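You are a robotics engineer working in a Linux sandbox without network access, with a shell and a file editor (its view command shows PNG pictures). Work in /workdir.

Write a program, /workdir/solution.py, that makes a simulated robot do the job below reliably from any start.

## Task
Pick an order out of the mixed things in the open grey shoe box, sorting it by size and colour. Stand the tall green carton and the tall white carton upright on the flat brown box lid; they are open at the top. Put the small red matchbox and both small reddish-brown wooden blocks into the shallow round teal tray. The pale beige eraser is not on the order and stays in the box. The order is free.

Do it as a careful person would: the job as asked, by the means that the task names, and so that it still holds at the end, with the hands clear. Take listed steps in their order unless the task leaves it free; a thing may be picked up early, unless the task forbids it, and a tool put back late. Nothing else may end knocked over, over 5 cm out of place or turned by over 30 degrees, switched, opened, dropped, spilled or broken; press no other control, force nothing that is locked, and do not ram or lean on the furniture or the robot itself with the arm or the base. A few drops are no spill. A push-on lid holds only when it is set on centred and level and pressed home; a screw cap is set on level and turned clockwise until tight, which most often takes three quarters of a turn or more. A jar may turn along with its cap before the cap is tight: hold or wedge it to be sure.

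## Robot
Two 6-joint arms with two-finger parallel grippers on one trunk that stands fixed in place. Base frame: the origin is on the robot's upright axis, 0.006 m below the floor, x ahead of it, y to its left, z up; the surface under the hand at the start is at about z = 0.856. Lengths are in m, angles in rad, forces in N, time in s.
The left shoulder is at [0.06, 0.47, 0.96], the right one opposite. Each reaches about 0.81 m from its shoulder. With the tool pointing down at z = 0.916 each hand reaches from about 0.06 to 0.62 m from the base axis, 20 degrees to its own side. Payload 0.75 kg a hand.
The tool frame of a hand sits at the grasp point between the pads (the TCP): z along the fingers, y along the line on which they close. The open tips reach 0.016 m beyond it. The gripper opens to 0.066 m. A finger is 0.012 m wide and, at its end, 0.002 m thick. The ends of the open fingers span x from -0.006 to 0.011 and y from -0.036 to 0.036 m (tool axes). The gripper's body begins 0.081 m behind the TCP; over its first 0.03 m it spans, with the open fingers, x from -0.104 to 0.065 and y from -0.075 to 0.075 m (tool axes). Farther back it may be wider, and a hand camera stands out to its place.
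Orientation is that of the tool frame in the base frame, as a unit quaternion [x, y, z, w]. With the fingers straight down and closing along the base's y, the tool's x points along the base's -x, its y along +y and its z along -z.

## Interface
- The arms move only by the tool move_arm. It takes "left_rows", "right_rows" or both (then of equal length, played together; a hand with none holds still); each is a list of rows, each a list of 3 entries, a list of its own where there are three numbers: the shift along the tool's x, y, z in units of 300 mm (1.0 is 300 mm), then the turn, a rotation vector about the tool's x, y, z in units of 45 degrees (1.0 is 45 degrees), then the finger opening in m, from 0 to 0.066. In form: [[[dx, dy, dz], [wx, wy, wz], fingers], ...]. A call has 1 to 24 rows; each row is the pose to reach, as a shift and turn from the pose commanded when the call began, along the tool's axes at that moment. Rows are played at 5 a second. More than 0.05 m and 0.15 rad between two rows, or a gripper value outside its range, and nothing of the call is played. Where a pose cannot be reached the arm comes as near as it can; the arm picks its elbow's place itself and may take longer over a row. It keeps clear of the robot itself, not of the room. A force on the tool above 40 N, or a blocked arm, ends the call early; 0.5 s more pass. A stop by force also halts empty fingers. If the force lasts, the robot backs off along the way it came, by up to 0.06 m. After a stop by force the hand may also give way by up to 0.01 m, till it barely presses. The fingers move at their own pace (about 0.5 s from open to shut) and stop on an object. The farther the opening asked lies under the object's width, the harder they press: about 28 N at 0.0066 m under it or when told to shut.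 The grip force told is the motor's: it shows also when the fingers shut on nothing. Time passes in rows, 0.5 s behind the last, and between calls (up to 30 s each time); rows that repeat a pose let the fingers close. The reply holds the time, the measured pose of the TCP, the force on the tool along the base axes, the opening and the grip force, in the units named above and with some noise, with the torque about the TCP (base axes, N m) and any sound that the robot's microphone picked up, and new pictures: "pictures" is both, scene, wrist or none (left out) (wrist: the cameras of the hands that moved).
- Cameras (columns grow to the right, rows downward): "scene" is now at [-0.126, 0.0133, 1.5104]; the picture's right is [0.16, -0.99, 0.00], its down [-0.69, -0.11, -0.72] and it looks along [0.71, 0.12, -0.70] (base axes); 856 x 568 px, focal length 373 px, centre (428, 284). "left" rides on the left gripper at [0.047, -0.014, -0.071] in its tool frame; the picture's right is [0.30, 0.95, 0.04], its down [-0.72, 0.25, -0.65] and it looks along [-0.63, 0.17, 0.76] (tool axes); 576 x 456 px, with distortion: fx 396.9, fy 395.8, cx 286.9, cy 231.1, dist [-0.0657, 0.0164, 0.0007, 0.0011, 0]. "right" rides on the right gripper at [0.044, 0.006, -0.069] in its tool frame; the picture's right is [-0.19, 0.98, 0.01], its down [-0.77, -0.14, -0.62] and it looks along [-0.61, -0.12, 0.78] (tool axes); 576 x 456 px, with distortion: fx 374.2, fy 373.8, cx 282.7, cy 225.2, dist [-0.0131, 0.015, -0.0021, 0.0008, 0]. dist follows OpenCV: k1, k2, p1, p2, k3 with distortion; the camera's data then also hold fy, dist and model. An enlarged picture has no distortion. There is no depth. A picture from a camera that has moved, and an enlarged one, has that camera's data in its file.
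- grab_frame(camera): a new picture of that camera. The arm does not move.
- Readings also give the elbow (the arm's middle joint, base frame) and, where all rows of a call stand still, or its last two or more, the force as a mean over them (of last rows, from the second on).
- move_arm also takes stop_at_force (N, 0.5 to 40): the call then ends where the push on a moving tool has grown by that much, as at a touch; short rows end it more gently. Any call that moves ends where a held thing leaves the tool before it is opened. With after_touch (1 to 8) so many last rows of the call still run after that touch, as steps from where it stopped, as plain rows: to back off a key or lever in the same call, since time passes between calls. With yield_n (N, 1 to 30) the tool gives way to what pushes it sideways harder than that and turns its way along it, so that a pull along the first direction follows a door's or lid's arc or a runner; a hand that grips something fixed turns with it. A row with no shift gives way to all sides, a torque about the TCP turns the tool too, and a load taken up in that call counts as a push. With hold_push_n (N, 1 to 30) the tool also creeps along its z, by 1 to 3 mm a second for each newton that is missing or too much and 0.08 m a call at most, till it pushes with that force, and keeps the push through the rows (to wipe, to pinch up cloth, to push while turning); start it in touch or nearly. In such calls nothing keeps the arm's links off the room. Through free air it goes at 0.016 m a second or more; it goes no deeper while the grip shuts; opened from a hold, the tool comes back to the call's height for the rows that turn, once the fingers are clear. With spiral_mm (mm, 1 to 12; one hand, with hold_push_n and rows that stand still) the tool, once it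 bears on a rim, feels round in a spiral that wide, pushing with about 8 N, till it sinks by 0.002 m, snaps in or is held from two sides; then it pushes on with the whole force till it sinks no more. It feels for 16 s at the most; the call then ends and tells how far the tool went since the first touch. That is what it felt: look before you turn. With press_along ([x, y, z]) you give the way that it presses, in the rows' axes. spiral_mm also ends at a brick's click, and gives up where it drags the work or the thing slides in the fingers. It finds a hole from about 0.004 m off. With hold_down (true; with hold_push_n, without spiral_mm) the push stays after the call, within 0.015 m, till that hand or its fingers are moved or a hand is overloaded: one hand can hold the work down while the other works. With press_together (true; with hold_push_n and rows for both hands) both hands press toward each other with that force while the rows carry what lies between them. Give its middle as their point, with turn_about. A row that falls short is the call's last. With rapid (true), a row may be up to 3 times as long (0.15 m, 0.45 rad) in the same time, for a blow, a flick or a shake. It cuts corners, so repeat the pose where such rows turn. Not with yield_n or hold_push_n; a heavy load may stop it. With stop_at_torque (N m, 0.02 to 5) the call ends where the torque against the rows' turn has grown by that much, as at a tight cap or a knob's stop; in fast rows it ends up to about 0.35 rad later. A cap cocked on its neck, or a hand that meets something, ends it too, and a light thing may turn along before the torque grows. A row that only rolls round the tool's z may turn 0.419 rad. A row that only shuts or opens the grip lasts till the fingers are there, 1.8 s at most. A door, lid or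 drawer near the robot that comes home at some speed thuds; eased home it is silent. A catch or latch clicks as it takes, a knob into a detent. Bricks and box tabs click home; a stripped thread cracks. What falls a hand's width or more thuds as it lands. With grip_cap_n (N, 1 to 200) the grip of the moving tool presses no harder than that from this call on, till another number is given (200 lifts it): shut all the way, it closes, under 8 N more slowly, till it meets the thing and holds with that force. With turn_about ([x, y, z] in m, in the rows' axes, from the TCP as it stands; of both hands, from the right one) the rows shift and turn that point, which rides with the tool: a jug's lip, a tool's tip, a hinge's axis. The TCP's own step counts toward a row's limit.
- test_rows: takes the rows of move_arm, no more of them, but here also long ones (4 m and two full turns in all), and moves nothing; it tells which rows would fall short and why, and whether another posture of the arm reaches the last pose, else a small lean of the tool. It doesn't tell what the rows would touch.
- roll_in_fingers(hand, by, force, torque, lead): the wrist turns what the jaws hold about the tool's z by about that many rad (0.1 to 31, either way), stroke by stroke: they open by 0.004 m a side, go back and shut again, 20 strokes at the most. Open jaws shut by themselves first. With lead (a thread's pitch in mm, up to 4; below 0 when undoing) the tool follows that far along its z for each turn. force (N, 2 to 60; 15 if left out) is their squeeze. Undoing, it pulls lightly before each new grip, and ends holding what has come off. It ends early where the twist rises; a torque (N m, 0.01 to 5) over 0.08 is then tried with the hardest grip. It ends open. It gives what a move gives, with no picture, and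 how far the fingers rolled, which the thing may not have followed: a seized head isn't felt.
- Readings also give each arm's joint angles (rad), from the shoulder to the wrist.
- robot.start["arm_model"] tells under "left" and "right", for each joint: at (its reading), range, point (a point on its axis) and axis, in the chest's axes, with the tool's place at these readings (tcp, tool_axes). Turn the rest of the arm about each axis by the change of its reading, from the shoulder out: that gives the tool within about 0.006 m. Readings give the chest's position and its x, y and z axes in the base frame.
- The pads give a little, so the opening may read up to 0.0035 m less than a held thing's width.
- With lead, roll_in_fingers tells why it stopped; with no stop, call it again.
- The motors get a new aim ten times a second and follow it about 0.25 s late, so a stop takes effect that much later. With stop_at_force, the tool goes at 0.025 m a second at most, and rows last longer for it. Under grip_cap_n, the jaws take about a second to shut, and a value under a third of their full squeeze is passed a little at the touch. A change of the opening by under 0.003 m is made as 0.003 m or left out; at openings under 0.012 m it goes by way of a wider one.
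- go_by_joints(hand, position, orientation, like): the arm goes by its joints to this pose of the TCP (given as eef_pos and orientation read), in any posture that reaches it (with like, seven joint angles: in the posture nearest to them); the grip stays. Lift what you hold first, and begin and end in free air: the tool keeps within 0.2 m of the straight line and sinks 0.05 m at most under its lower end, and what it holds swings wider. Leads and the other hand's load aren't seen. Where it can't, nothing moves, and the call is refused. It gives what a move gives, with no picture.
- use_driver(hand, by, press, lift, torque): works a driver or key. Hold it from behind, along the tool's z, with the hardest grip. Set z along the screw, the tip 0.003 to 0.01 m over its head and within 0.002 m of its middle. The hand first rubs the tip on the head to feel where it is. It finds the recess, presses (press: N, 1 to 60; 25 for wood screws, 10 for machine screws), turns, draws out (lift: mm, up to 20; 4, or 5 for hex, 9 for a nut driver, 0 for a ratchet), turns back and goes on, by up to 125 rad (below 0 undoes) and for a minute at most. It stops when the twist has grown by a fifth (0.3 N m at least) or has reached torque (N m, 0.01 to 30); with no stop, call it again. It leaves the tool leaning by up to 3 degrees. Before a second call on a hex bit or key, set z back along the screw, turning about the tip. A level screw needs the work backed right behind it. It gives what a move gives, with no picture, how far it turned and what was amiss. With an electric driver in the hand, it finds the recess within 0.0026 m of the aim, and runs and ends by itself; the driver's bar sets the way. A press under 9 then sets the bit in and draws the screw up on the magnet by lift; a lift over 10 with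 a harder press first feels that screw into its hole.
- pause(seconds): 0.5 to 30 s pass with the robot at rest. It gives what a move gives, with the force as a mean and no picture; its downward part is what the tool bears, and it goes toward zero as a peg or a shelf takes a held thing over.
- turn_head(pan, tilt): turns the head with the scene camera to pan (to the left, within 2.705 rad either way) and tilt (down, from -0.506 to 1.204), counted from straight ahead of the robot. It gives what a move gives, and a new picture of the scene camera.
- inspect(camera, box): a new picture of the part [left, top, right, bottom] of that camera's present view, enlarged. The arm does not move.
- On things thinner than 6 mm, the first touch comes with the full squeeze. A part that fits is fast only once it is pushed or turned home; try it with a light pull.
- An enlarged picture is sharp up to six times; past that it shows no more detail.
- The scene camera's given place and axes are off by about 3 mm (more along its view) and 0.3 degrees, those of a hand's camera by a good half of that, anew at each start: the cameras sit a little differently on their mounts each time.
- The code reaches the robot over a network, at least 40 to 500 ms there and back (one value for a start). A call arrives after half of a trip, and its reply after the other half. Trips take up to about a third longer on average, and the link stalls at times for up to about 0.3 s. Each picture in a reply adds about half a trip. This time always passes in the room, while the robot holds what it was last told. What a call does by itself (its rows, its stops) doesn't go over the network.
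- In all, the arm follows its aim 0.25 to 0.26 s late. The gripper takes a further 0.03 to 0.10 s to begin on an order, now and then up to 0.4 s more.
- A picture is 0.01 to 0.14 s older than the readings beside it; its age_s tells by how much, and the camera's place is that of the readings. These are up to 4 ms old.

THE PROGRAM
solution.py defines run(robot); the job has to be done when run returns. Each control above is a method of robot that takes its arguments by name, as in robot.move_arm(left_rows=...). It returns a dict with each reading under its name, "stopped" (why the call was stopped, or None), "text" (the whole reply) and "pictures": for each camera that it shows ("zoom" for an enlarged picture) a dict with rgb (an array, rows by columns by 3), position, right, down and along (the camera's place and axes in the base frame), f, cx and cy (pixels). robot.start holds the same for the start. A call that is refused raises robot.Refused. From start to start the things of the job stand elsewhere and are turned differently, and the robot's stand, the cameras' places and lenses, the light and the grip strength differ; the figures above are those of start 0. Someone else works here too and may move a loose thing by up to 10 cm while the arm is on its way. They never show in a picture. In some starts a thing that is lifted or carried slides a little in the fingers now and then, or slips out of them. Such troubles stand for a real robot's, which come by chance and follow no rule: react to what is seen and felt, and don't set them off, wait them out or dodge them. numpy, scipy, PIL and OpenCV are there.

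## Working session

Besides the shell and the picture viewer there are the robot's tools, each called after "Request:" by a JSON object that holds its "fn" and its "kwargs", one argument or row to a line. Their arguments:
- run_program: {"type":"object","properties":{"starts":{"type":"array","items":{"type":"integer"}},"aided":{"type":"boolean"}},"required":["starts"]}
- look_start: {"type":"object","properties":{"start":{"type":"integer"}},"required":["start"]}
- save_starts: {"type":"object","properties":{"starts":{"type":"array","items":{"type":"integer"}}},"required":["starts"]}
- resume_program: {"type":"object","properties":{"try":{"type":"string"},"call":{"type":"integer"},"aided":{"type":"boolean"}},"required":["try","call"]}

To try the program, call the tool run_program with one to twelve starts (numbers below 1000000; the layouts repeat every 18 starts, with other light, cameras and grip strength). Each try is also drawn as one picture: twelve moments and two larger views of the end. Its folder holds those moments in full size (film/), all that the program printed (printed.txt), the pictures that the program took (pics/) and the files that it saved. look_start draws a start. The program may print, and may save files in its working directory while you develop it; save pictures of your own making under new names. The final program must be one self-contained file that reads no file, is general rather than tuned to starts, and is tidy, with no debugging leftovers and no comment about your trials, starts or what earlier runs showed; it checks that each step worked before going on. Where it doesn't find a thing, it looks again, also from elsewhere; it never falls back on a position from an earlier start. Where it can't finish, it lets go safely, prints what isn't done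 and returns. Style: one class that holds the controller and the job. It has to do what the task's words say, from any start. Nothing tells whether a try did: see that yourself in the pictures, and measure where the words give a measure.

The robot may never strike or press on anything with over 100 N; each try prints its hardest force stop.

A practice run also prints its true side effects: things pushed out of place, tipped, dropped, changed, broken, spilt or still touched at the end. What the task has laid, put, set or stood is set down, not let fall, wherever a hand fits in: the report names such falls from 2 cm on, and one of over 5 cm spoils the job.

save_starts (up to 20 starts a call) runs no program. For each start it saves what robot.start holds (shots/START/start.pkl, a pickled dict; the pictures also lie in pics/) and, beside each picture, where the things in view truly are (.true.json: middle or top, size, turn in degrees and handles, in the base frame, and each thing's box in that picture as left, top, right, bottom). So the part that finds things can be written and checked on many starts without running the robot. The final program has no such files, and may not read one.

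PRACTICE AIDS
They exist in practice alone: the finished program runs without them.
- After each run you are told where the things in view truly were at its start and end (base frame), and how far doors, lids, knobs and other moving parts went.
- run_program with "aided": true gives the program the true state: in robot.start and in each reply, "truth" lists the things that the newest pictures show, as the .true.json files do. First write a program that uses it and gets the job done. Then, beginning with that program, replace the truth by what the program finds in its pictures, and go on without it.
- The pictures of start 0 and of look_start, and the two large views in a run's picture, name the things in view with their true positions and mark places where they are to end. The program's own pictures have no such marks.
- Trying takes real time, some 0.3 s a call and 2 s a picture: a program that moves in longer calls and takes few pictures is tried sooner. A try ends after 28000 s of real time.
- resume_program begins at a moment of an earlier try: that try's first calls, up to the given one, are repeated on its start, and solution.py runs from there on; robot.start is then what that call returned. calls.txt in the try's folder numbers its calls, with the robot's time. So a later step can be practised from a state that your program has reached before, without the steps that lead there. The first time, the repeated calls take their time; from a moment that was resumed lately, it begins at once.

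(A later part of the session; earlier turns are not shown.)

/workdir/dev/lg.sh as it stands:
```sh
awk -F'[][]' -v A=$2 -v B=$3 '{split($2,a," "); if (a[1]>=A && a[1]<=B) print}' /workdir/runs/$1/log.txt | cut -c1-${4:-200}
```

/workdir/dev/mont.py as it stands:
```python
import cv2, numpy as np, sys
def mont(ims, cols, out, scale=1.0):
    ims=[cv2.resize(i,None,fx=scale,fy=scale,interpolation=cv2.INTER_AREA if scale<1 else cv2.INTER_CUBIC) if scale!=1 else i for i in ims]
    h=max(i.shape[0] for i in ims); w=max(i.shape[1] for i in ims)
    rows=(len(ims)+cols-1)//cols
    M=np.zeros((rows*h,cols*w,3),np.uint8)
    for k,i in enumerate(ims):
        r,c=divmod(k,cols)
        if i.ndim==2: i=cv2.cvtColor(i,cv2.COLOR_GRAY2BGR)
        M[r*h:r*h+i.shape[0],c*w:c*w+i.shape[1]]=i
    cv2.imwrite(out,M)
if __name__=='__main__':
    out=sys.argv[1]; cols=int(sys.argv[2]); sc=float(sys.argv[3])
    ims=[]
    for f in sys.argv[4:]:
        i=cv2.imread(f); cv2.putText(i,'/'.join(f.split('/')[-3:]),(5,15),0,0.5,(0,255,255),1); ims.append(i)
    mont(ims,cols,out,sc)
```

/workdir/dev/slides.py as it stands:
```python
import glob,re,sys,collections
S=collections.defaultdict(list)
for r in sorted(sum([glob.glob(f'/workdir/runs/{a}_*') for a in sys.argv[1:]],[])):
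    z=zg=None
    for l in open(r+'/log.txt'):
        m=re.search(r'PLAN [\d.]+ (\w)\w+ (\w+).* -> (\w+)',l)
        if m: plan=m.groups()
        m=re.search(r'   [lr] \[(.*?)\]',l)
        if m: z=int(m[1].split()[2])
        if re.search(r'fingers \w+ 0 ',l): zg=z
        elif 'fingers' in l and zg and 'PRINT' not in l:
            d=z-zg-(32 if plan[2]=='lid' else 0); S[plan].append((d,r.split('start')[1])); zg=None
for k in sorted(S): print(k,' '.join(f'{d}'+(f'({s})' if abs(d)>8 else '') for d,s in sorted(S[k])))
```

Request:
{"fn": "run_program", "kwargs": {
  "starts": [2006,2014,2030,2033,2015,3000,3001,3003,3005,3007,3009,3010]
}}

```text
start 2006: the program ran to its end; ended at 410 s after 183 calls; force stops 0; side effects: none; picture: runs/026_start2006/film.png
truly, at the start (base frame, m): pasta box middle [0.42, 0.125, 0.952], turned -13.0 degrees; box lid middle [0.442, 0.354, 0.864], turned -94.0 degrees; fragrant rice box middle [0.414, 0.048, 0.929], turned 160.0 degrees; matchbox middle [0.355, -0.018, 0.857], turned 78.0 degrees; teal lid top [0.397, -0.364, 0.85], turned -175.0 degrees; cedar block middle [0.412, -0.036, 0.86], turned -158.0 degrees; cedar block middle [0.484, -0.017, 0.86], turned 123.0 degrees; shoe box middle [0.41, 0.01, 0.906], turned -96.0 degrees; suede eraser middle [0.443, -0.114, 0.86], turned -96.0 degrees; tub lid middle [0.397, -0.364, 0.857], turned -175.0 degrees; lace end middle [0.686, -0.095, 0.903]
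truly, at the end (base frame, m): pasta box middle [0.449, 0.408, 0.983], turned 17.0 degrees; box lid middle [0.443, 0.354, 0.864], turned -94.0 degrees; fragrant rice box middle [0.442, 0.267, 0.959], turned 174.0 degrees; matchbox middle [0.383, -0.33, 0.857], turned 79.0 degrees; teal lid top [0.4, -0.364, 0.85], turned -175.0 degrees; cedar block middle [0.441, -0.366, 0.86], turned -129.0 degrees; cedar block middle [0.378, -0.41, 0.86], turned 151.0 degrees; tub lid middle [0.4, -0.364, 0.857], turned -175.0 degrees; serving spoon middle [0.573, -0.369, 0.913], turned -94.0 degrees; mesh scourer middle [0.571, -0.495, 0.891]; steel bowl middle [0.654, -0.403, 0.972], turned -96.0 degrees; plastic salad plate middle [0.718, -0.452, 0.962], turned -96.0 degrees; right table drawer middle [0.427, -0.417, 0.746], slid to 0.0 (shut 0.0, open 0.32)
truly, parts that move: right table drawer slides from 0 (shut) to 320 (open) mm: 0 at the start, 0 to 0 on the way, 0 at the end; shoe tongue turns from 0 (shut) to 60 (open) degrees: -1.1 at the start, -1.1 to 0.1 on the way, -1.1 at the end; left table drawer slides from 0 (shut) to 320 (open) mm: 0 at the start, 0 to 0 on the way, 0 at the end; right eyelet flap turns from 0 (shut) to 95 (open) degrees: -0.4 at the start, -0.4 to -0.4 on the way, -0.4 at the end; shoe tongue turns from 0 (shut) to 60 (open) degrees: 0.1 at the start, 0.1 to 0.1 on the way, 0.1 at the end; shoe tongue turns from 0 (shut) to 60 (open) degrees: 0 at the start, 0 to 0 on the way, 0 at the end; left eyelet flap turns from 0 (shut) to 95 (open) degrees: -0.6 at the start, -0.6 to -0.6 on the way, -0.6 at the end; shoe tongue turns from 0 (shut) to 60 (open) degrees: -1.1 at the start, -1.1 to -1.1 on the way, -1.1 at the end
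[183] The order is complete.

start 2014: the program ran to its end; ended at 502 s after 208 calls; force stops 0; side effects: none; picture: runs/026_start2014/film.png
truly, at the start (base frame, m): pasta box middle [0.402, 0.031, 0.942], turned 177.0 degrees; box lid middle [0.375, 0.246, 0.866], turned -87.0 degrees; fragrant rice box middle [0.405, -0.05, 0.933], turned -165.0 degrees; matchbox middle [0.471, -0.133, 0.859], turned -8.0 degrees; teal lid top [0.423, -0.427, 0.852], turned -108.0 degrees; cedar block middle [0.41, -0.144, 0.863], turned -72.0 degrees; cedar block middle [0.348, -0.155, 0.863], turned -87.0 degrees; shoe box middle [0.4, -0.088, 0.908], turned -87.0 degrees; suede eraser middle [0.453, -0.206, 0.862], turned -87.0 degrees; tub lid middle [0.423, -0.427, 0.859], turned -108.0 degrees; left table drawer middle [0.448, 0.093, 0.748], slid to 0.0 (shut 0.0, open 0.32); left sneaker's shoelace middle [0.667, 0.013, 0.876]
truly, at the end (base frame, m): pasta box middle [0.371, 0.3, 0.973], turned 176.0 degrees; box lid middle [0.375, 0.246, 0.866], turned -87.0 degrees; fragrant rice box middle [0.377, 0.19, 0.964], turned -166.0 degrees; matchbox middle [0.47, -0.426, 0.859], turned -8.0 degrees; teal lid top [0.426, -0.426, 0.852], turned -108.0 degrees; cedar block middle [0.404, -0.468, 0.863], turned -73.0 degrees; cedar block middle [0.408, -0.398, 0.863], turned -116.0 degrees; tub lid middle [0.426, -0.426, 0.859], turned -108.0 degrees; serving spoon middle [0.621, -0.438, 0.915], turned -85.0 degrees; steel bowl middle [0.706, -0.459, 0.974], turned -87.0 degrees; mesh scourer middle [0.639, -0.562, 0.893]; suede eraser middle [0.459, -0.206, 0.862], turned -86.0 degrees
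truly, parts that move: left table drawer slides from 0 (shut) to 320 (open) mm: 0 at the start, 0 to 0 on the way, 0 at the end; shoe tongue turns from 0 (shut) to 60 (open) degrees: -1.1 at the start, -1.1 to 0.1 on the way, -1.1 at the end; right eyelet flap turns from 0 (shut) to 95 (open) degrees: -0.4 at the start, -0.4 to -0.4 on the way, -0.4 at the end; shoe tongue turns from 0 (shut) to 60 (open) degrees: -1.1 at the start, -1.1 to -1.1 on the way, -1.1 at the end; shoe tongue turns from 0 (shut) to 60 (open) degrees: -0.2 at the start, -0.2 to -0.2 on the way, -0.2 at the end; shoe tongue turns from 0 (shut) to 60 (open) degrees: -1.1 at the start, -1.1 to -1.1 on the way, -1.1 at the end; shoe tongue turns from 0 (shut) to 60 (open) degrees: 0.1 at the start, 0.1 to 0.1 on the way, 0.1 at the end; shoe tongue turns from 0 (shut) to 60 (open) degrees: 0 at the start, 0 to 0 on the way, 0 at the end
[208] The order is complete.

start 2030: the program ran to its end; ended at 560 s after 226 calls; force stops 0; side effects: none; picture: runs/026_start2030/film.png
truly, at the start (base frame, m): pasta box middle [0.36, -0.016, 0.945], turned 167.0 degrees; box lid middle [0.384, 0.204, 0.863], turned -95.0 degrees; fragrant rice box middle [0.372, -0.099, 0.933], turned -2.0 degrees; matchbox middle [0.301, -0.163, 0.856], turned 72.0 degrees; teal lid top [0.327, -0.551, 0.849], turned 13.0 degrees; cedar block middle [0.436, -0.176, 0.859], turned -5.0 degrees; cedar block middle [0.374, -0.18, 0.859], turned -117.0 degrees; suede eraser middle [0.396, -0.262, 0.859], turned -94.0 degrees; shoe box middle [0.361, -0.138, 0.905], turned -95.0 degrees; lace end middle [0.639, -0.239, 0.901]; shoe tongue middle [0.665, -0.222, 0.938], turned to -1.1 degrees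 (shut 0.0, open 60.0); left table drawer middle [0.433, 0.034, 0.744], slid to 0.0 (shut 0.0, open 0.32); tub lid middle [0.327, -0.551, 0.855], turned 13.0 degrees; drinking glass middle [0.62, -0.427, 0.9], turned -95.0 degrees; serving spoon middle [0.531, -0.515, 0.911], turned -92.0 degrees; left sneaker's shoelace middle [0.62, -0.075, 0.873]
truly, at the end (base frame, m): pasta box middle [0.392, 0.258, 0.976], turned 167.0 degrees; box lid middle [0.384, 0.204, 0.863], turned -95.0 degrees; fragrant rice box middle [0.383, 0.146, 0.964], turned -4.0 degrees; matchbox middle [0.304, -0.587, 0.856], turned 27.0 degrees; teal lid top [0.328, -0.551, 0.849], turned 13.0 degrees; cedar block middle [0.307, -0.517, 0.86], turned -38.0 degrees; cedar block middle [0.371, -0.551, 0.86], turned -130.0 degrees; serving spoon middle [0.531, -0.515, 0.911], turned -92.0 degrees; tub lid middle [0.328, -0.551, 0.855], turned 13.0 degrees; steel bowl middle [0.613, -0.548, 0.971], turned -94.0 degrees; table spoon middle [0.548, -0.498, 0.868], turned -95.0 degrees; suede eraser middle [0.397, -0.262, 0.859], turned -95.0 degrees; mesh scourer middle [0.532, -0.641, 0.89]; fork middle [0.56, -0.492, 0.867], turned 86.0 degrees; drinking glass middle [0.62, -0.427, 0.9], turned -95.0 degrees; wooden stirring paddle middle [0.62, -0.476, 0.911], turned -94.0 degrees
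truly, parts that move: shoe tongue turns from 0 (shut) to 60 (open) degrees: -1.1 at the start, -1.1 to 0.1 on the way, -1.1 at the end; left table drawer slides from 0 (shut) to 320 (open) mm: 0 at the start, 0 to 0 on the way, 0 at the end; right eyelet flap turns from 0 (shut) to 95 (open) degrees: -0.4 at the start, -0.4 to -0.4 on the way, -0.4 at the end; shoe tongue turns from 0 (shut) to 60 (open) degrees: -1.1 at the start, -1.1 to -1.1 on the way, -1.1 at the end; shoe tongue turns from 0 (shut) to 60 (open) degrees: -0.3 at the start, -0.3 to -0.3 on the way, -0.3 at the end; shoe tongue turns from 0 (shut) to 60 (open) degrees: -1.1 at the start, -1.1 to -1.1 on the way, -1.1 at the end; shoe tongue turns from 0 (shut) to 60 (open) degrees: 0.1 at the start, 0.1 to 0.1 on the way, 0.1 at the end; shoe tongue turns from 0 (shut) to 60 (open) degrees: 0 at the start, 0 to 0 on the way, 0 at the end
[151] Setback: the block is not where it was
[226] The order is complete.

start 2033: the program ran to its end; ended at 389 s after 188 calls; force stops 0; side effects: none; picture: runs/026_start2033/film.png
truly, at the start (base frame, m): pasta box middle [0.347, -0.057, 0.956], turned -20.0 degrees; box lid middle [0.349, 0.164, 0.872], turned -92.0 degrees; fragrant rice box middle [0.349, -0.139, 0.95], turned 178.0 degrees; teal lid top [0.327, -0.471, 0.858], turned -112.0 degrees; cedar block middle [0.409, -0.224, 0.869], turned 70.0 degrees; cedar block middle [0.346, -0.211, 0.869], turned -150.0 degrees; suede eraser middle [0.383, -0.293, 0.868], turned -92.0 degrees; shoe box middle [0.342, -0.171, 0.915], turned -92.0 degrees; tub lid middle [0.327, -0.471, 0.865], turned -112.0 degrees; drinking glass middle [0.614, -0.448, 0.91], turned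 -92.0 degrees; lace end middle [0.624, -0.259, 0.911]; shoe tongue middle [0.65, -0.241, 0.948], turned to -1.1 degrees (shut 0.0, open 60.0); serving spoon middle [0.529, -0.54, 0.921], turned -90.0 degrees; wooden stirring paddle middle [0.616, -0.497, 0.92], turned -92.0 degrees; steel bowl middle [0.611, -0.569, 0.981], turned -92.0 degrees; lace end middle [0.682, -0.368, 0.911]
truly, at the end (base frame, m): pasta box middle [0.349, 0.218, 0.986], turned -20.0 degrees; box lid middle [0.349, 0.164, 0.872], turned -92.0 degrees; fragrant rice box middle [0.344, 0.077, 0.981], turned -167.0 degrees; matchbox middle [0.309, -0.44, 0.865], turned -122.0 degrees; teal lid top [0.327, -0.471, 0.858], turned -112.0 degrees; cedar block middle [0.308, -0.512, 0.869], turned 160.0 degrees; cedar block middle [0.376, -0.474, 0.869], turned -136.0 degrees; tub lid middle [0.327, -0.471, 0.865], turned -112.0 degrees; serving spoon middle [0.529, -0.54, 0.921], turned -90.0 degrees; steel bowl middle [0.611, -0.569, 0.981], turned -92.0 degrees; suede eraser middle [0.383, -0.294, 0.868], turned -92.0 degrees; table spoon middle [0.544, -0.522, 0.878], turned -93.0 degrees; fork middle [0.556, -0.515, 0.876], turned 89.0 degrees; drinking glass middle [0.614, -0.448, 0.91], turned -92.0 degrees; wooden stirring paddle middle [0.616, -0.497, 0.92], turned -92.0 degrees; mesh scourer middle [0.534, -0.666, 0.9]
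truly, parts that move: shoe tongue turns from 0 (shut) to 60 (open) degrees: -1.1 at the start, -1.1 to -0.3 on the way, -1.1 at the end; shoe tongue turns from 0 (shut) to 60 (open) degrees: -1.1 at the start, -1.1 to -1.1 on the way, -1.1 at the end; shoe tongue turns from 0 (shut) to 60 (open) degrees: -1.1 at the start, -1.1 to -1.1 on the way, -1.1 at the end; left table drawer slides from 0 (shut) to 320 (open) mm: 0 at the start, 0 to 0 on the way, 0 at the end; right eyelet flap turns from 0 (shut) to 95 (open) degrees: -0.4 at the start, -0.4 to -0.4 on the way, -0.4 at the end; left eyelet flap turns from 0 (shut) to 95 (open) degrees: -0.5 at the start, -0.5 to -0.5 on the way, -0.5 at the end; shoe tongue turns from 0 (shut) to 60 (open) degrees: -0.3 at the start, -0.3 to -0.3 on the way, -0.3 at the end; right table drawer slides from 0 (shut) to 320 (open) mm: 0 at the start, 0 to 0 on the way, 0 at the end
[188] The order is complete.

start 2015: the program ran to its end; ended at 380 s after 187 calls; force stops 0; side effects: none; picture: runs/026_start2015/film.png
truly, at the start (base frame, m): pasta box middle [0.347, -0.057, 0.956], turned -20.0 degrees; box lid middle [0.349, 0.164, 0.872], turned -92.0 degrees; fragrant rice box middle [0.349, -0.139, 0.95], turned 178.0 degrees; teal lid top [0.327, -0.471, 0.858], turned -112.0 degrees; cedar block middle [0.409, -0.224, 0.869], turned 70.0 degrees; cedar block middle [0.346, -0.211, 0.869], turned -150.0 degrees; suede eraser middle [0.383, -0.293, 0.868], turned -92.0 degrees; shoe box middle [0.342, -0.171, 0.915], turned -92.0 degrees; tub lid middle [0.327, -0.471, 0.865], turned -112.0 degrees; lace end middle [0.624, -0.259, 0.911]; shoe tongue middle [0.65, -0.241, 0.948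], turned to -1.1 degrees (shut 0.0, open 60.0); drinking glass middle [0.614, -0.448, 0.91], turned -92.0 degrees; left table drawer middle [0.407, 0.005, 0.754], slid to 0.0 (shut 0.0, open 0.32); serving spoon middle [0.529, -0.54, 0.921], turned -90.0 degrees; wooden stirring paddle middle [0.616, -0.497, 0.92], turned -92.0 degrees; lace end middle [0.684, -0.325, 0.911]
truly, at the end (base frame, m): pasta box middle [0.349, 0.22, 0.987], turned -21.0 degrees; box lid middle [0.349, 0.164, 0.872], turned -92.0 degrees; fragrant rice box middle [0.348, 0.081, 0.981], turned -167.0 degrees; matchbox middle [0.312, -0.437, 0.865], turned -122.0 degrees; teal lid top [0.329, -0.471, 0.858], turned -112.0 degrees; cedar block middle [0.311, -0.505, 0.869], turned 145.0 degrees; cedar block middle [0.373, -0.47, 0.869], turned -139.0 degrees; tub lid middle [0.329, -0.471, 0.865], turned -112.0 degrees; serving spoon middle [0.529, -0.54, 0.921], turned -90.0 degrees; steel bowl middle [0.611, -0.569, 0.981], turned -92.0 degrees; suede eraser middle [0.383, -0.294, 0.868], turned -92.0 degrees; plastic tumbler middle [0.613, -0.569, 0.937], turned -92.0 degrees; fork middle [0.556, -0.515, 0.876], turned 89.0 degrees; drinking glass middle [0.614, -0.448, 0.91], turned -92.0 degrees; wooden stirring paddle middle [0.616, -0.497, 0.92], turned -92.0 degrees; mesh scourer middle [0.534, -0.666, 0.9]
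truly, parts that move: shoe tongue turns from 0 (shut) to 60 (open) degrees: -1.1 at the start, -1.1 to 0.1 on the way, -1.1 at the end; left table drawer slides from 0 (shut) to 320 (open) mm: 0 at the start, 0 to 0 on the way, 0 at the end; shoe tongue turns from 0 (shut) to 60 (open) degrees: -1.1 at the start, -1.1 to -1.1 on the way, -1.1 at the end; shoe tongue turns from 0 (shut) to 60 (open) degrees: -1.1 at the start, -1.1 to -1.1 on the way, -1.1 at the end; right table drawer slides from 0 (shut) to 320 (open) mm: 0 at the start, 0 to 0 on the way, 0 at the end; right eyelet flap turns from 0 (shut) to 95 (open) degrees: -0.4 at the start, -0.4 to -0.4 on the way, -0.4 at the end; left eyelet flap turns from 0 (shut) to 95 (open) degrees: -0.5 at the start, -0.5 to -0.5 on the way, -0.5 at the end; shoe tongue turns from 0 (shut) to 60 (open) degrees: -0.3 at the start, -0.3 to -0.3 on the way, -0.3 at the end
[187] The order is complete.

start 3000: the program ran to its end; ended at 544 s after 230 calls; force stops 0; side effects: none; picture: runs/026_start3000/film.png
truly, at the start (base frame, m): pasta box middle [0.337, 0.027, 0.944], turned -177.0 degrees; box lid middle [0.32, 0.233, 0.865], turned -89.0 degrees; fragrant rice box middle [0.34, -0.07, 0.934], turned 11.0 degrees; matchbox middle [0.333, -0.158, 0.858], turned -95.0 degrees; teal lid top [0.318, -0.442, 0.851], turned 24.0 degrees; cedar block middle [0.393, -0.128, 0.862], turned 177.0 degrees; cedar block middle [0.274, -0.157, 0.862], turned 87.0 degrees; shoe box middle [0.329, -0.101, 0.908], turned -89.0 degrees; suede eraser middle [0.375, -0.221, 0.861], turned -89.0 degrees; left table drawer middle [0.385, 0.077, 0.747], slid to 0.0 (shut 0.0, open 0.32); tub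 lid middle [0.318, -0.442, 0.858], turned 24.0 degrees; lace end middle [0.615, -0.176, 0.904]; shoe tongue middle [0.639, -0.156, 0.941], turned to -1.1 degrees (shut 0.0, open 60.0); left sneaker's shoelace middle [0.587, 0.0, 0.876]; drinking glass middle [0.613, -0.365, 0.902], turned -89.0 degrees; lace end middle [0.659, -0.117, 0.9]
truly, at the end (base frame, m): pasta box middle [0.323, 0.289, 0.974], turned -177.0 degrees; box lid middle [0.32, 0.233, 0.865], turned -89.0 degrees; fragrant rice box middle [0.32, 0.174, 0.964], turned 10.0 degrees; matchbox middle [0.295, -0.41, 0.858], turned -111.0 degrees; teal lid top [0.319, -0.442, 0.851], turned 23.0 degrees; cedar block middle [0.357, -0.443, 0.862], turned 162.0 degrees; cedar block middle [0.297, -0.484, 0.862], turned 161.0 degrees; serving spoon middle [0.533, -0.461, 0.914], turned -87.0 degrees; tub lid middle [0.319, -0.442, 0.858], turned 23.0 degrees; steel bowl middle [0.617, -0.486, 0.974], turned -89.0 degrees; mesh scourer middle [0.545, -0.586, 0.893]; table spoon middle [0.548, -0.442, 0.87], turned -90.0 degrees; wooden stirring paddle middle [0.618, -0.414, 0.913], turned -89.0 degrees; drinking glass middle [0.613, -0.365, 0.902], turned -89.0 degrees; suede eraser middle [0.374, -0.23, 0.861], turned -90.0 degrees; plastic salad plate middle [0.687, -0.527, 0.963], turned -89.0 degrees
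truly, parts that move: left table drawer slides from 0 (shut) to 320 (open) mm: 0 at the start, 0 to 0 on the way, 0 at the end; shoe tongue turns from 0 (shut) to 60 (open) degrees: -1.1 at the start, -1.1 to 0.1 on the way, -1.1 at the end; shoe tongue turns from 0 (shut) to 60 (open) degrees: -1.1 at the start, -1.1 to -1.1 on the way, -1.1 at the end; shoe tongue turns from 0 (shut) to 60 (open) degrees: 0.1 at the start, 0.1 to 0.1 on the way, 0.1 at the end; right eyelet flap turns from 0 (shut) to 95 (open) degrees: -0.6 at the start, -0.6 to -0.6 on the way, -0.6 at the end; shoe tongue turns from 0 (shut) to 60 (open) degrees: -0.3 at the start, -0.3 to -0.3 on the way, -0.3 at the end; shoe tongue turns from 0 (shut) to 60 (open) degrees: -1.1 at the start, -1.1 to -1.1 on the way, -1.1 at the end; shoe tongue turns from 0 (shut) to 60 (open) degrees: 0 at the start, 0 to 0 on the way, 0 at the end
[120] Setback: the block is not where it was
[230] The order is complete.

start 3001: the program ran to its end; ended at 395 s after 185 calls; force stops 0; side effects: none; picture: runs/026_start3001/film.png
truly, at the start (base frame, m): pasta box middle [0.472, 0.123, 0.952], turned -175.0 degrees; box lid middle [0.436, 0.348, 0.863], turned -85.0 degrees; fragrant rice box middle [0.474, 0.044, 0.934], turned -169.0 degrees; matchbox middle [0.484, -0.055, 0.857], turned 125.0 degrees; teal lid top [0.486, -0.373, 0.85], turned -179.0 degrees; cedar block middle [0.528, -0.018, 0.859], turned 109.0 degrees; cedar block middle [0.421, -0.058, 0.859], turned -86.0 degrees; shoe box middle [0.472, 0.008, 0.906], turned -85.0 degrees; suede eraser middle [0.527, -0.108, 0.86], turned -85.0 degrees; tub lid middle [0.486, -0.373, 0.856], turned -179.0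 degrees
truly, at the end (base frame, m): pasta box middle [0.436, 0.409, 0.983], turned -176.0 degrees; box lid middle [0.436, 0.348, 0.863], turned -85.0 degrees; fragrant rice box middle [0.444, 0.294, 0.965], turned -169.0 degrees; matchbox middle [0.465, -0.337, 0.857], turned 80.0 degrees; teal lid top [0.489, -0.371, 0.85], turned -179.0 degrees; cedar block middle [0.529, -0.368, 0.859], turned 138.0 degrees; cedar block middle [0.462, -0.41, 0.859], turned -116.0 degrees; tub lid middle [0.489, -0.371, 0.856], turned -179.0 degrees
truly, parts that move: shoe tongue turns from 0 (shut) to 60 (open) degrees: -1.1 at the start, -1.1 to 0.1 on the way, -1.1 at the end; left table drawer slides from 0 (shut) to 320 (open) mm: 0 at the start, 0 to 0 on the way, 0 at the end; right eyelet flap turns from 0 (shut) to 95 (open) degrees: -0.4 at the start, -0.4 to -0.4 on the way, -0.4 at the end; shoe tongue turns from 0 (shut) to 60 (open) degrees: -1.1 at the start, -1.1 to -1.1 on the way, -1.1 at the end; shoe tongue turns from 0 (shut) to 60 (open) degrees: -0.3 at the start, -0.3 to -0.3 on the way, -0.3 at the end; shoe tongue turns from 0 (shut) to 60 (open) degrees: 0.1 at the start, 0.1 to 0.1 on the way, 0.1 at the end; shoe tongue turns from 0 (shut) to 60 (open) degrees: 0 at the start, 0 to 0 on the way, 0 at the end; left eyelet flap turns from 0 (shut) to 95 (open) degrees: -0.6 at the start, -0.6 to -0.6 on the way, -0.6 at the end
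[185] The order is complete.

start 3003: the program ran to its end; ended at 587 s after 242 calls; force stops 0; side effects: none; picture: runs/026_start3003/film.png
truly, at the start (base frame, m): pasta box middle [0.406, 0.18, 0.957], turned -171.0 degrees; box lid middle [0.378, 0.394, 0.868], turned -87.0 degrees; fragrant rice box middle [0.4, 0.098, 0.943], turned 5.0 degrees; matchbox middle [0.35, 0.017, 0.861], turned 93.0 degrees; teal lid top [0.436, -0.362, 0.854], turned -115.0 degrees; cedar block middle [0.461, 0.022, 0.863], turned -68.0 degrees; cedar block middle [0.403, 0.026, 0.863], turned -84.0 degrees; shoe box middle [0.403, 0.06, 0.91], turned -87.0 degrees; suede eraser middle [0.455, -0.057, 0.864], turned -87.0 degrees; left table drawer middle [0.451, 0.242, 0.75], slid to 0.0 (shut 0.0, open 0.32); tub lid middle [0.436, -0.362, 0.86], turned -115.0 degrees; left sneaker's shoelace middle [0.663, 0.145, 0.878]; lace end middle [0.692, -0.001, 0.906]
truly, at the end (base frame, m): pasta box middle [0.375, 0.46, 0.988], turned -156.0 degrees; box lid middle [0.378, 0.395, 0.868], turned -87.0 degrees; fragrant rice box middle [0.38, 0.347, 0.974], turned 20.0 degrees; matchbox middle [0.421, -0.401, 0.861], turned 154.0 degrees; teal lid top [0.437, -0.362, 0.854], turned -115.0 degrees; cedar block middle [0.425, -0.328, 0.863], turned -82.0 degrees; cedar block middle [0.483, -0.361, 0.863], turned -109.0 degrees; tub lid middle [0.437, -0.362, 0.86], turned -115.0 degrees; serving spoon middle [0.623, -0.289, 0.916], turned -85.0 degrees; mesh scourer middle [0.641, -0.414, 0.895]
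truly, parts that move: left table drawer slides from 0 (shut) to 320 (open) mm: 0 at the start, 0 to 0 on the way, 0 at the end; shoe tongue turns from 0 (shut) to 60 (open) degrees: -1.1 at the start, -1.1 to 0.1 on the way, -1.1 at the end; shoe tongue turns from 0 (shut) to 60 (open) degrees: -1.1 at the start, -1.1 to -1.1 on the way, -1.1 at the end; right eyelet flap turns from 0 (shut) to 95 (open) degrees: -0.4 at the start, -0.4 to -0.4 on the way, -0.4 at the end; shoe tongue turns from 0 (shut) to 60 (open) degrees: -0.3 at the start, -0.3 to -0.3 on the way, -0.3 at the end; shoe tongue turns from 0 (shut) to 60 (open) degrees: 0.1 at the start, 0.1 to 0.1 on the way, 0.1 at the end; shoe tongue turns from 0 (shut) to 60 (open) degrees: 0 at the start, 0 to 0 on the way, 0 at the end; left eyelet flap turns from 0 (shut) to 95 (open) degrees: -0.6 at the start, -0.6 to -0.6 on the way, -0.6 at the end
[162] Setback: the fingers have missed the matchbox
[242] The order is complete.

start 3005: the program ran to its end; ended at 404 s after 184 calls; force stops 0; side effects: none; picture: runs/026_start3005/film.png
truly, at the start (base frame, m): pasta box middle [0.347, -0.057, 0.956], turned -20.0 degrees; box lid middle [0.349, 0.164, 0.872], turned -92.0 degrees; fragrant rice box middle [0.349, -0.139, 0.95], turned 178.0 degrees; teal lid top [0.327, -0.471, 0.858], turned -112.0 degrees; cedar block middle [0.409, -0.224, 0.869], turned 70.0 degrees; cedar block middle [0.346, -0.211, 0.869], turned -150.0 degrees; suede eraser middle [0.383, -0.293, 0.868], turned -92.0 degrees; tub lid middle [0.327, -0.471, 0.865], turned -112.0 degrees; shoe box middle [0.342, -0.171, 0.915], turned -92.0 degrees; drinking glass middle [0.614, -0.448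, 0.91], turned -92.0 degrees; lace end middle [0.624, -0.259, 0.911]; serving spoon middle [0.529, -0.54, 0.921], turned -90.0 degrees; shoe tongue middle [0.65, -0.241, 0.948], turned to -1.1 degrees (shut 0.0, open 60.0); wooden stirring paddle middle [0.616, -0.497, 0.92], turned -92.0 degrees; steel bowl middle [0.611, -0.569, 0.981], turned -92.0 degrees; lace end middle [0.682, -0.368, 0.911]
truly, at the end (base frame, m): pasta box middle [0.349, 0.217, 0.986], turned -20.0 degrees; box lid middle [0.35, 0.164, 0.872], turned -92.0 degrees; fragrant rice box middle [0.348, 0.076, 0.981], turned -151.0 degrees; matchbox middle [0.31, -0.444, 0.865], turned -121.0 degrees; teal lid top [0.328, -0.471, 0.858], turned -112.0 degrees; cedar block middle [0.307, -0.514, 0.869], turned 161.0 degrees; cedar block middle [0.371, -0.476, 0.869], turned -130.0 degrees; tub lid middle [0.328, -0.471, 0.865], turned -112.0 degrees; serving spoon middle [0.529, -0.54, 0.921], turned -90.0 degrees; steel bowl middle [0.611, -0.569, 0.981], turned -92.0 degrees; suede eraser middle [0.388, -0.301, 0.868], turned -91.0 degrees; table spoon middle [0.544, -0.522, 0.878], turned -93.0 degrees; plastic tumbler middle [0.613, -0.569, 0.937], turned -92.0 degrees; fork middle [0.556, -0.515, 0.876], turned 89.0 degrees; drinking glass middle [0.614, -0.448, 0.91], turned -92.0 degrees; wooden stirring paddle middle [0.616, -0.497, 0.92], turned -92.0 degrees
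truly, parts that move: shoe tongue turns from 0 (shut) to 60 (open) degrees: -1.1 at the start, -1.1 to -0.3 on the way, -1.1 at the end; shoe tongue turns from 0 (shut) to 60 (open) degrees: -1.1 at the start, -1.1 to -1.1 on the way, -1.1 at the end; shoe tongue turns from 0 (shut) to 60 (open) degrees: -1.1 at the start, -1.1 to -1.1 on the way, -1.1 at the end; right table drawer slides from 0 (shut) to 320 (open) mm: 0 at the start, 0 to 0 on the way, 0 at the end; left table drawer slides from 0 (shut) to 320 (open) mm: 0 at the start, 0 to 0 on the way, 0 at the end; right eyelet flap turns from 0 (shut) to 95 (open) degrees: -0.4 at the start, -0.4 to -0.4 on the way, -0.4 at the end; left eyelet flap turns from 0 (shut) to 95 (open) degrees: -0.5 at the start, -0.5 to -0.5 on the way, -0.5 at the end; shoe tongue turns from 0 (shut) to 60 (open) degrees: -0.3 at the start, -0.3 to -0.3 on the way, -0.3 at the end
[184] The order is complete.

start 3007: the program ran to its end; ended at 416 s after 196 calls; force stops 0; side effects: none; picture: runs/026_start3007/film.png
truly, at the start (base frame, m): pasta box middle [0.376, 0.097, 0.945], turned -8.0 degrees; box lid middle [0.378, 0.311, 0.869], turned -94.0 degrees; fragrant rice box middle [0.36, 0.012, 0.946], turned 3.0 degrees; matchbox middle [0.431, -0.054, 0.862], turned -145.0 degrees; teal lid top [0.362, -0.369, 0.855], turned -19.0 degrees; cedar block middle [0.375, -0.068, 0.866], turned 91.0 degrees; cedar block middle [0.307, -0.075, 0.866], turned 81.0 degrees; shoe box middle [0.361, -0.026, 0.912], turned -93.0 degrees; suede eraser middle [0.399, -0.149, 0.865], turned -93.0 degrees; left table drawer middle [0.431, 0.148, 0.751], slid to 0.0 (shut 0.0, open 0.32); tub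 lid middle [0.362, -0.369, 0.862], turned -19.0 degrees; left sneaker's shoelace middle [0.627, 0.038, 0.88]; lace end middle [0.641, -0.121, 0.908]; shoe tongue middle [0.667, -0.103, 0.945], turned to -1.1 degrees (shut 0.0, open 60.0)
truly, at the end (base frame, m): pasta box middle [0.378, 0.367, 0.976], turned 7.0 degrees; box lid middle [0.378, 0.311, 0.869], turned -94.0 degrees; fragrant rice box middle [0.375, 0.256, 0.977], turned 3.0 degrees; matchbox middle [0.347, -0.404, 0.862], turned -111.0 degrees; teal lid top [0.365, -0.367, 0.855], turned -19.0 degrees; cedar block middle [0.407, -0.367, 0.866], turned 78.0 degrees; cedar block middle [0.337, -0.333, 0.866], turned 82.0 degrees; serving spoon middle [0.539, -0.399, 0.918], turned -91.0 degrees; tub lid middle [0.365, -0.367, 0.862], turned -19.0 degrees; steel bowl middle [0.621, -0.43, 0.977], turned -93.0 degrees; mesh scourer middle [0.541, -0.525, 0.897]; table spoon middle [0.555, -0.382, 0.874], turned -94.0 degrees; fork middle [0.567, -0.375, 0.873], turned 87.0 degrees; plastic salad plate middle [0.687, -0.476, 0.967], turned -93.0 degrees; wooden stirring paddle middle [0.627, -0.359, 0.917], turned -93.0 degrees; drinking glass middle [0.626, -0.31, 0.906], turned -93.0 degrees
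truly, parts that move: left table drawer slides from 0 (shut) to 320 (open) mm: 0 at the start, 0 to 0 on the way, 0 at the end; shoe tongue turns from 0 (shut) to 60 (open) degrees: -1.1 at the start, -1.1 to 0.1 on the way, -1.1 at the end; left eyelet flap turns from 0 (shut) to 95 (open) degrees: -0.6 at the start, -0.6 to -0.6 on the way, -0.6 at the end; right eyelet flap turns from 0 (shut) to 95 (open) degrees: -0.4 at the start, -0.4 to -0.4 on the way, -0.4 at the end; shoe tongue turns from 0 (shut) to 60 (open) degrees: -1.1 at the start, -1.1 to -1.1 on the way, -1.1 at the end; shoe tongue turns from 0 (shut) to 60 (open) degrees: -1.1 at the start, -1.1 to -1.1 on the way, -1.1 at the end; right table drawer slides from 0 (shut) to 320 (open) mm: 0 at the start, 0 to 0 on the way, 0 at the end
[196] The order is complete.

start 3009: the program ran to its end; ended at 590 s after 230 calls; force stops 0; side effects: none; picture: runs/026_start3009/film.png
truly, at the start (base frame, m): pasta box middle [0.373, -0.012, 0.962], turned 167.0 degrees; box lid middle [0.397, 0.206, 0.875], turned -95.0 degrees; fragrant rice box middle [0.363, -0.098, 0.947], turned 165.0 degrees; matchbox middle [0.381, -0.192, 0.868], turned -11.0 degrees; teal lid top [0.338, -0.46, 0.861], turned -51.0 degrees; cedar block middle [0.445, -0.167, 0.87], turned -83.0 degrees; cedar block middle [0.316, -0.175, 0.87], turned -105.0 degrees; suede eraser middle [0.412, -0.253, 0.871], turned -93.0 degrees; shoe box middle [0.374, -0.131, 0.917], turned -93.0 degrees; tub lid middle [0.338, -0.46, 0.867], turned -51.0 degrees; lace end middle [0.654, -0.225, 0.913]; shoe tongue middle [0.68, -0.206, 0.951], turned to -1.1 degrees (shut 0.0, open 60.0); left table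 drawer middle [0.442, 0.044, 0.757], slid to 0.0 (shut 0.0, open 0.32); drinking glass middle [0.64, -0.413, 0.912], turned -93.0 degrees; serving spoon middle [0.553, -0.503, 0.923], turned -91.0 degrees; wooden stirring paddle middle [0.641, -0.462, 0.923], turned -93.0 degrees
truly, at the end (base frame, m): pasta box middle [0.407, 0.261, 0.992], turned 166.0 degrees; box lid middle [0.397, 0.206, 0.875], turned -95.0 degrees; fragrant rice box middle [0.395, 0.148, 0.978], turned 180.0 degrees; matchbox middle [0.387, -0.471, 0.868], turned -27.0 degrees; teal lid top [0.338, -0.46, 0.861], turned -51.0 degrees; cedar block middle [0.319, -0.511, 0.87], turned -23.0 degrees; cedar block middle [0.324, -0.437, 0.87], turned -118.0 degrees; tub lid middle [0.338, -0.46, 0.867], turned -51.0 degrees; serving spoon middle [0.553, -0.503, 0.923], turned -91.0 degrees; steel bowl middle [0.635, -0.534, 0.983], turned -93.0 degrees; mesh scourer middle [0.556, -0.629, 0.902]; suede eraser middle [0.414, -0.246, 0.871], turned -93.0 degrees; drinking glass middle [0.64, -0.413, 0.912], turned -93.0 degrees; wooden stirring paddle middle [0.641, -0.462, 0.923], turned -93.0 degrees; plastic salad plate middle [0.702, -0.579, 0.973], turned -93.0 degrees; right table drawer middle [0.409, -0.557, 0.757], slid to 0.0 (shut 0.0, open 0.32)
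truly, parts that move: shoe tongue turns from 0 (shut) to 60 (open) degrees: -1.1 at the start, -1.1 to 0.1 on the way, -1.1 at the end; left table drawer slides from 0 (shut) to 320 (open) mm: 0 at the start, 0 to 0 on the way, 0 at the end; right table drawer slides from 0 (shut) to 320 (open) mm: 0 at the start, 0 to 0 on the way, 0 at the end; shoe tongue turns from 0 (shut) to 60 (open) degrees: -1.1 at the start, -1.1 to -1.1 on the way, -1.1 at the end; shoe tongue turns from 0 (shut) to 60 (open) degrees: -1.1 at the start, -1.1 to -1.1 on the way, -1.1 at the end; right eyelet flap turns from 0 (shut) to 95 (open) degrees: -0.4 at the start, -0.4 to -0.4 on the way, -0.4 at the end; shoe tongue turns from 0 (shut) to 60 (open) degrees: -0.3 at the start, -0.3 to -0.3 on the way, -0.3 at the end; left eyelet flap turns from 0 (shut) to 95 (open) degrees: -0.5 at the start, -0.5 to -0.5 on the way, -0.5 at the end
[153] Setback: the block is not where it was
[230] The order is complete.

start 3010: the program ran to its end; ended at 516 s after 232 calls; force stops 0; side effects: none; picture: runs/026_start3010/film.png
truly, at the start (base frame, m): pasta box middle [0.386, 0.029, 0.943], turned -166.0 degrees; box lid middle [0.377, 0.257, 0.86], turned -89.0 degrees; fragrant rice box middle [0.391, -0.041, 0.933], turned 15.0 degrees; matchbox middle [0.33, -0.124, 0.853], turned 146.0 degrees; teal lid top [0.362, -0.378, 0.846], turned 166.0 degrees; cedar block middle [0.448, -0.128, 0.855], turned 41.0 degrees; cedar block middle [0.394, -0.117, 0.855], turned -94.0 degrees; shoe box middle [0.389, -0.078, 0.902], turned -89.0 degrees; suede eraser middle [0.436, -0.197, 0.856], turned -89.0 degrees; tub lid middle [0.362, -0.378, 0.852], turned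 166.0 degrees; left table drawer middle [0.444, 0.102, 0.742], slid to 0.0 (shut 0.0, open 0.32); lace end middle [0.675, -0.15, 0.898]; shoe tongue middle [0.7, -0.13, 0.935], turned to -1.1 degrees (shut 0.0, open 60.0); left sneaker's shoelace middle [0.644, 0.017, 0.87]
truly, at the end (base frame, m): pasta box middle [0.373, 0.312, 0.974], turned -166.0 degrees; box lid middle [0.377, 0.257, 0.86], turned -89.0 degrees; fragrant rice box middle [0.376, 0.2, 0.964], turned 15.0 degrees; matchbox middle [0.342, -0.345, 0.853], turned 160.0 degrees; teal lid top [0.367, -0.376, 0.846], turned 166.0 degrees; cedar block middle [0.345, -0.414, 0.855], turned 75.0 degrees; cedar block middle [0.406, -0.383, 0.855], turned -95.0 degrees; tub lid middle [0.367, -0.376, 0.852], turned 166.0 degrees; serving spoon middle [0.595, -0.435, 0.908], turned -87.0 degrees; steel bowl middle [0.679, -0.46, 0.968], turned -89.0 degrees; mesh scourer middle [0.608, -0.561, 0.887]; suede eraser middle [0.439, -0.19, 0.856], turned -89.0 degrees
truly, parts that move: left table drawer slides from 0 (shut) to 320 (open) mm: 0 at the start, 0 to 0 on the way, 0 at the end; shoe tongue turns from 0 (shut) to 60 (open) degrees: -1.1 at the start, -1.1 to 0.1 on the way, -1.1 at the end; right eyelet flap turns from 0 (shut) to 95 (open) degrees: -0.4 at the start, -0.4 to -0.4 on the way, -0.4 at the end; shoe tongue turns from 0 (shut) to 60 (open) degrees: -1.1 at the start, -1.1 to -1.1 on the way, -1.1 at the end; shoe tongue turns from 0 (shut) to 60 (open) degrees: -0.3 at the start, -0.3 to -0.3 on the way, -0.3 at the end; shoe tongue turns from 0 (shut) to 60 (open) degrees: -1.1 at the start, -1.1 to -1.1 on the way, -1.1 at the end; shoe tongue turns from 0 (shut) to 60 (open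) degrees: 0.1 at the start, 0.1 to 0.1 on the way, 0.1 at the end; shoe tongue turns from 0 (shut) to 60 (open) degrees: 0 at the start, 0 to 0 on the way, 0 at the end
[119] Setback: the block is not where it was
[232] The order is complete.
```

```bash
cd /workdir; cat dev/stats.py | head -40; python dev/stats.py 026 2>&1 | cut -c1-220 | head -60; python dev/slides.py 026 2>&1 | cut -c1-200 | head -60
```

```text
import glob,re,sys,numpy as np,collections
S=collections.defaultdict(list)
for r in sorted(sum([glob.glob(f'/workdir/runs/{a}_*') for a in sys.argv[1:]],[])):
    n=r.split('start')[1]; L=open(r+'/log.txt').read().split('\n')
    for i,l in enumerate(L):
        m=re.search(r'(survey|measured|again) (\w+).* m([\d.]+)',l)
        if m: S[m[1]+' '+m[2]].append((float(m[3]),n+':'+l[1:4].strip()))
        m=re.search(r'around False (.*)',l)
        if m:
            for k,x in zip(('box','lid','tray','green','white'),m[1].split()): S[('parked ' if 'anchor' in L[i-1] else 'around ')+k].append((float(x),n+':'+l[1:4].strip()))
        if 'around True' in l or 'TEXT' in l: print(n,l[:230])
        if 'calibrated' in l: S['cal']+=[(float(x.split()[-1]),n) for x in L[i-4:i] if 'align' in x]
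        m=re.search(r' F \[(.*?)\]',l)
        if m: S['-Fz'].append((-float(m[1].split()[2]),n+':'+l[1:4].strip())); S['-|F|'].append((-round(float(np.linalg.norm([float(x) for x in m[1].split()]))),n+':'+l[1:4].strip()))
for k in sorted(S):
    if not k.startswith('around'): print(k,len(S[k]),' '.join(f'{a}({b})' for a,b in sorted(S[k])[:5]))
-Fz 1116 -25.0(3009:185) -22.0(2006:138) -20.0(2033:143) -19.0(3005:139) -19.0(3007:184)
-|F| 1116 -31(3001:95) -30(3001:128) -29(3001:162) -29(3003:187) -29(3003:93)
again block 28 0.27(3009:153) 0.34(2030:151) 0.34(3010:119) 0.42(3000:120) 0.74(3007:128)
again green 12 0.69(2033:21) 0.73(2015:22) 0.73(3001:21) 0.74(3010:21) 0.76(2014:21)
again matchbox 14 0.68(3001:154) 0.85(3007:163) 0.87(2030:194) 0.89(3003:212) 0.89(3005:120)
again white 17 0.68(3010:85) 0.72(3009:87) 0.76(2033:56) 0.77(2030:85) 0.78(2015:57)
cal 48 0.6(2014) 0.61(3000) 0.61(3007) 0.63(2030) 0.64(2015)
measured green 12 0.74(3003:17) 0.75(3001:17) 0.77(2015:18) 0.77(2030:18) 0.77(3007:17)
measured white 12 0.68(3001:17) 0.69(3003:17) 0.72(3010:17) 0.73(2014:17) 0.74(2015:18)
parked box 71 0.73(2014:203) 0.73(3010:111) 0.73(3010:124) 0.74(3003:205) 0.74(3005:179)
parked green 71 0.71(3003:47) 0.72(3003:143) 0.72(3003:205) 0.73(2014:139) 0.73(2014:203)
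parked lid 71 0.63(3010:194) 0.7(3010:227) 0.71(3010:47) 0.73(3010:81) 0.74(3010:159)
parked tray 71 0.7(3010:227) 0.73(3005:146) 0.74(3007:191) 0.75(2033:183) 0.75(3001:148)
parked white 71 0.68(3003:47) 0.72(2030:81) 0.73(2014:108) 0.73(2014:170) 0.74(2014:139)
survey box 12 0.76(3007:12) 0.78(2006:12) 0.8(3003:12) 0.81(3001:12) 0.83(2015:12)
survey green 12 0.74(3003:12) 0.75(3001:12) 0.8(2006:12) 0.8(2015:12) 0.81(3005:12)
survey lid 12 0.77(3003:12) 0.85(3010:12) 0.86(2014:12) 0.86(3001:12) 0.87(2006:12)
survey tray 12 0.84(2030:12) 0.84(3010:12) 0.85(2015:12) 0.85(3000:12) 0.85(3001:12)
survey white 12 0.72(3003:12) 0.74(3010:12) 0.77(2030:12) 0.79(2014:12) 0.81(2015:12)
('l', 'green', 'lid') -5 -4 -4 -4 -3 -2 -2 -2 -2 -2 -1 1
('l', 'matchbox', 'box') -1 0
('l', 'white', 'lid') -4 -4 -3 -1 0 4 5 10(3009) 22(2014)
('r', 'block', 'tray') -5 -3 -3 -3 -3 -3 -2 -2 -2 -2 -2 -1 -1 -1 0 0 0 0 1 1 1 1 2 3
('r', 'matchbox', 'tray') -2 -2 -2 -1 -1 0 0 0 1 2 3 4
('r', 'white', 'box') -2 -1 0 0 8
('r', 'white', 'lid') -2 -2 2
```

```bash
cd /workdir && bash dev/lg.sh 026_start3003 140 175 200
```

```text
[140 312]   r [ 415 -319  927] lag [-1  0  0] F [  0  -2 -10] M 0.22 w 66
[142 317] anchor right [ 2  0 -5] 
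[143 317] around False 0.76 0.81 0.84 0.72 0.76
[144 317] small: block[ 484 -360  850] y70 s[50 30 20] m0.85 block[ 426 -328  850] y-81 s[50 30 20] m0.84
[146 328]   align [-3 -2  3  1 -2  4] 0.65
[146 328] small: matchbox[353  20 851] y-87 s[49 28 13] m0.89
[146 328] small:
[146 328] PLAN 3.3 left matchbox g0.7 w49/66 [-90   5 -16] off[-1  0 21] back[-4  0 45] -> box[410   4 851] tw75
[148 353] anchor right [ 1 -1 -6] 
[152 366]   align [0 0 0 0 0 0] 0.00
[152 366] again matchbox[353  19 850] y-86 s[49 28 13] m0.98 shift [ 1 -1  0]
[153 368]   l [351  23 907] lag [-2  0 -1] F [-13  16   0] M -0.33 w 66
[154 370]   l [353  21 901] lag [ 0 -1  0] F [-15  18  -3] M 0.2 w 66
[155 371]   l [353  21 893] lag [ 0 -1  0] F [-3  3  4] M -0.28 w 66
[156 373]   l [354  20 889] lag [ 1 -1  3] F [ 1 -2  7] M -0.34 w 66
[157 375]   l [354  21 878] lag [1 0 0] F [-10  14   1] M 0.02 w 66
[158 376]   l [355  20 878] lag [1 0 7] F [-8 13  7] M 0.08 w 66
[159 382]   fingers left 0 0.0 25.5
[161 385]   fingers left 0.066 0.0659 0.1
[162 388]   l [355  20 925] lag [ 0  1 -6] F [ 2 -3 -8] M 0.18 w 66
[162 388] PRINT Setback: the fingers have missed the matchbox
[166 401] anchor left [ 1  0 -6] 
[167 401] around False 0.91 0.82 0.85 0.73 0.77
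[168 401] small: block[ 426 -328  850] y-81 s[50 30 20] m0.86 block[ 485 -361  850] y70 s[50 30 20] m0.85
[171 413]   align [ 2 -2  1 -2 -1  4] 0.74
[171 413] small: matchbox[348 -12 851] y-86 s[50 28 13] m0.87
[171 413] small:
[171 413] PLAN 5.6 left matchbox g2.7 w50/66 [-70   5 -24] off[-1  1 21] back[-7  8 44] -> box[409  17 851] tw60
[174 445] anchor right [ 2  0 -6] 
```

```bash
cd /workdir && ls runs/026_start3003/ | grep -E "v1[4-8]" ; python dev/mont.py /tmp/m.jpg 2 1 runs/026_start3003/v146_small.jpg runs/026_start3003/v152_again.jpg runs/026_start3003/v171_small.jpg $(ls runs/026_start3003/v17[5-9]_again.jpg runs/026_start3003/v18*_again.jpg 2>/dev/null | head -1); bash dev/lg.sh 026_start3003 174 200 200; grep -E "calibrated|align" runs/026_start3003/log.txt | head -30
```

```text
v143_around.jpg
v144_small.jpg
v146_small.jpg
v152_again.jpg
v167_around.jpg
v168_small.jpg
v171_small.jpg
v178_again.jpg
v189_around.jpg
[174 445] anchor right [ 2  0 -6] 
[178 458]   align [ 2  0  1 -2  1  3] 0.71
[178 458] again matchbox[348 -10 850] y-87 s[50 28 13] m0.97 shift [ 0  1 -1]
[179 460]   l [355  -2 905] lag [ 0  1 -3] F [ 3 -3  4] M -0.11 w 66
[180 462]   l [355  -4 901] lag [1 0 0] F [-15  19  -2] M 0.31 w 66
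[181 463]   l [353  -6 894] lag [1 0 1] F [2 0 6] M -0.23 w 66
[182 464]   l [351  -6 886] lag [-1  0  0] F [ 2 -1  5] M -0.29 w 66
[183 466]   l [351  -7 878] lag [ 0  0 -1] F [-15  19  -1] M 0.32 w 66
[184 468]   l [350  -8 874] lag [1 1 2] F [-14  19   2] M 0.23 w 66
[185 470]   fingers left 0 0.055 9.7
[186 472]   l [349  -8 874] lag [ 0  1 -4] F [ 11 -15  -2] M -0.11 w 55
[187 474]   l [347  -7 899] lag [-2  0 -7] F [ 18 -23  -1] M -0.34 w 55
[188 478]   l [408  18 901] lag [ 0  0 -2] F [ 15 -19  -1] M -0.35 w 55
[189 478] around False 0.67 0.68 0.85 0.48 0.56
[190 481]   l [409  19 878] lag [1 1 0] F [ 2 -3  6] M -0.23 w 55
[191 481] around False 0.66 0.65 0.85 0.48 0.56
[192 485]   l [407  20 879] lag [-1  2 -5] F [ 0 -1 -9] M 0.27 w 55
[193 486]   l [408  19 879] lag [ 0  1 -2] F [ 10 -12  -4] M -0.23 w 55
[194 488]   l [408  20 876] lag [ 0  2 -2] F [ 15 -17  -2] M -0.25 w 55
[195 489]   l [407  20 874] lag [-1  2 -1] F [1 0 1] M -0.12 w 55
[196 491]   l [408  19 873] lag [0 0 1] F [-11  13   4] M -0.16 w 55
[197 493]   l [410  17 873] lag [ 2 -1  4] F [ 2 -2  8] M -0.26 w 55
[198 495]   l [409  16 873] lag [ 1 -2  7] F [ 3 -3 10] M -0.2 w 55
[200 498]   fingers left 0.066 0.0659 0.1
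[ 15  27]   align [ -2  -3   9 -53  -4  -7] 0.74
[ 17  31]   align [ 5  3 -9  8 28 -3] 0.74
[ 17  31] calibrated left [-22   0  -2  73 -15 -28   0   2  -4]
[ 21  48]   align [-2  0  1  2  0 -4] 0.67
[ 51 120]   align [-1 -2  2  1 -1  4] 0.84
[ 81 182]   align [-3 -8  6 15 27 29] 0.72
[ 83 186]   align [ 8 -3 -3  8 26 -6] 0.79
[ 83 186] calibrated right [-21  -7  -5  58  37 -16   5  -2  -3]
[ 85 190]   align [ 0  1  1  8  2 -2] 0.60
[ 87 203]   align [0 0 0 0 0 0] 0.00
[114 255]   align [-1  0  0  1 -4  3] 0.63
[117 269]   align [ 1 -1 -4  6  9 -4] 0.88
[146 328]   align [-3 -2  3  1 -2  4] 0.65
[152 366]   align [0 0 0 0 0 0] 0.00
[171 413]   align [ 2 -2  1 -2 -1  4] 0.74
[178 458]   align [ 2  0  1 -2  1  3] 0.71
[209 520]   align [ 0  1  0  6  1 -2] 0.73
[212 532]   align [ 0 -1 -1  1  4 -4] 0.74
```

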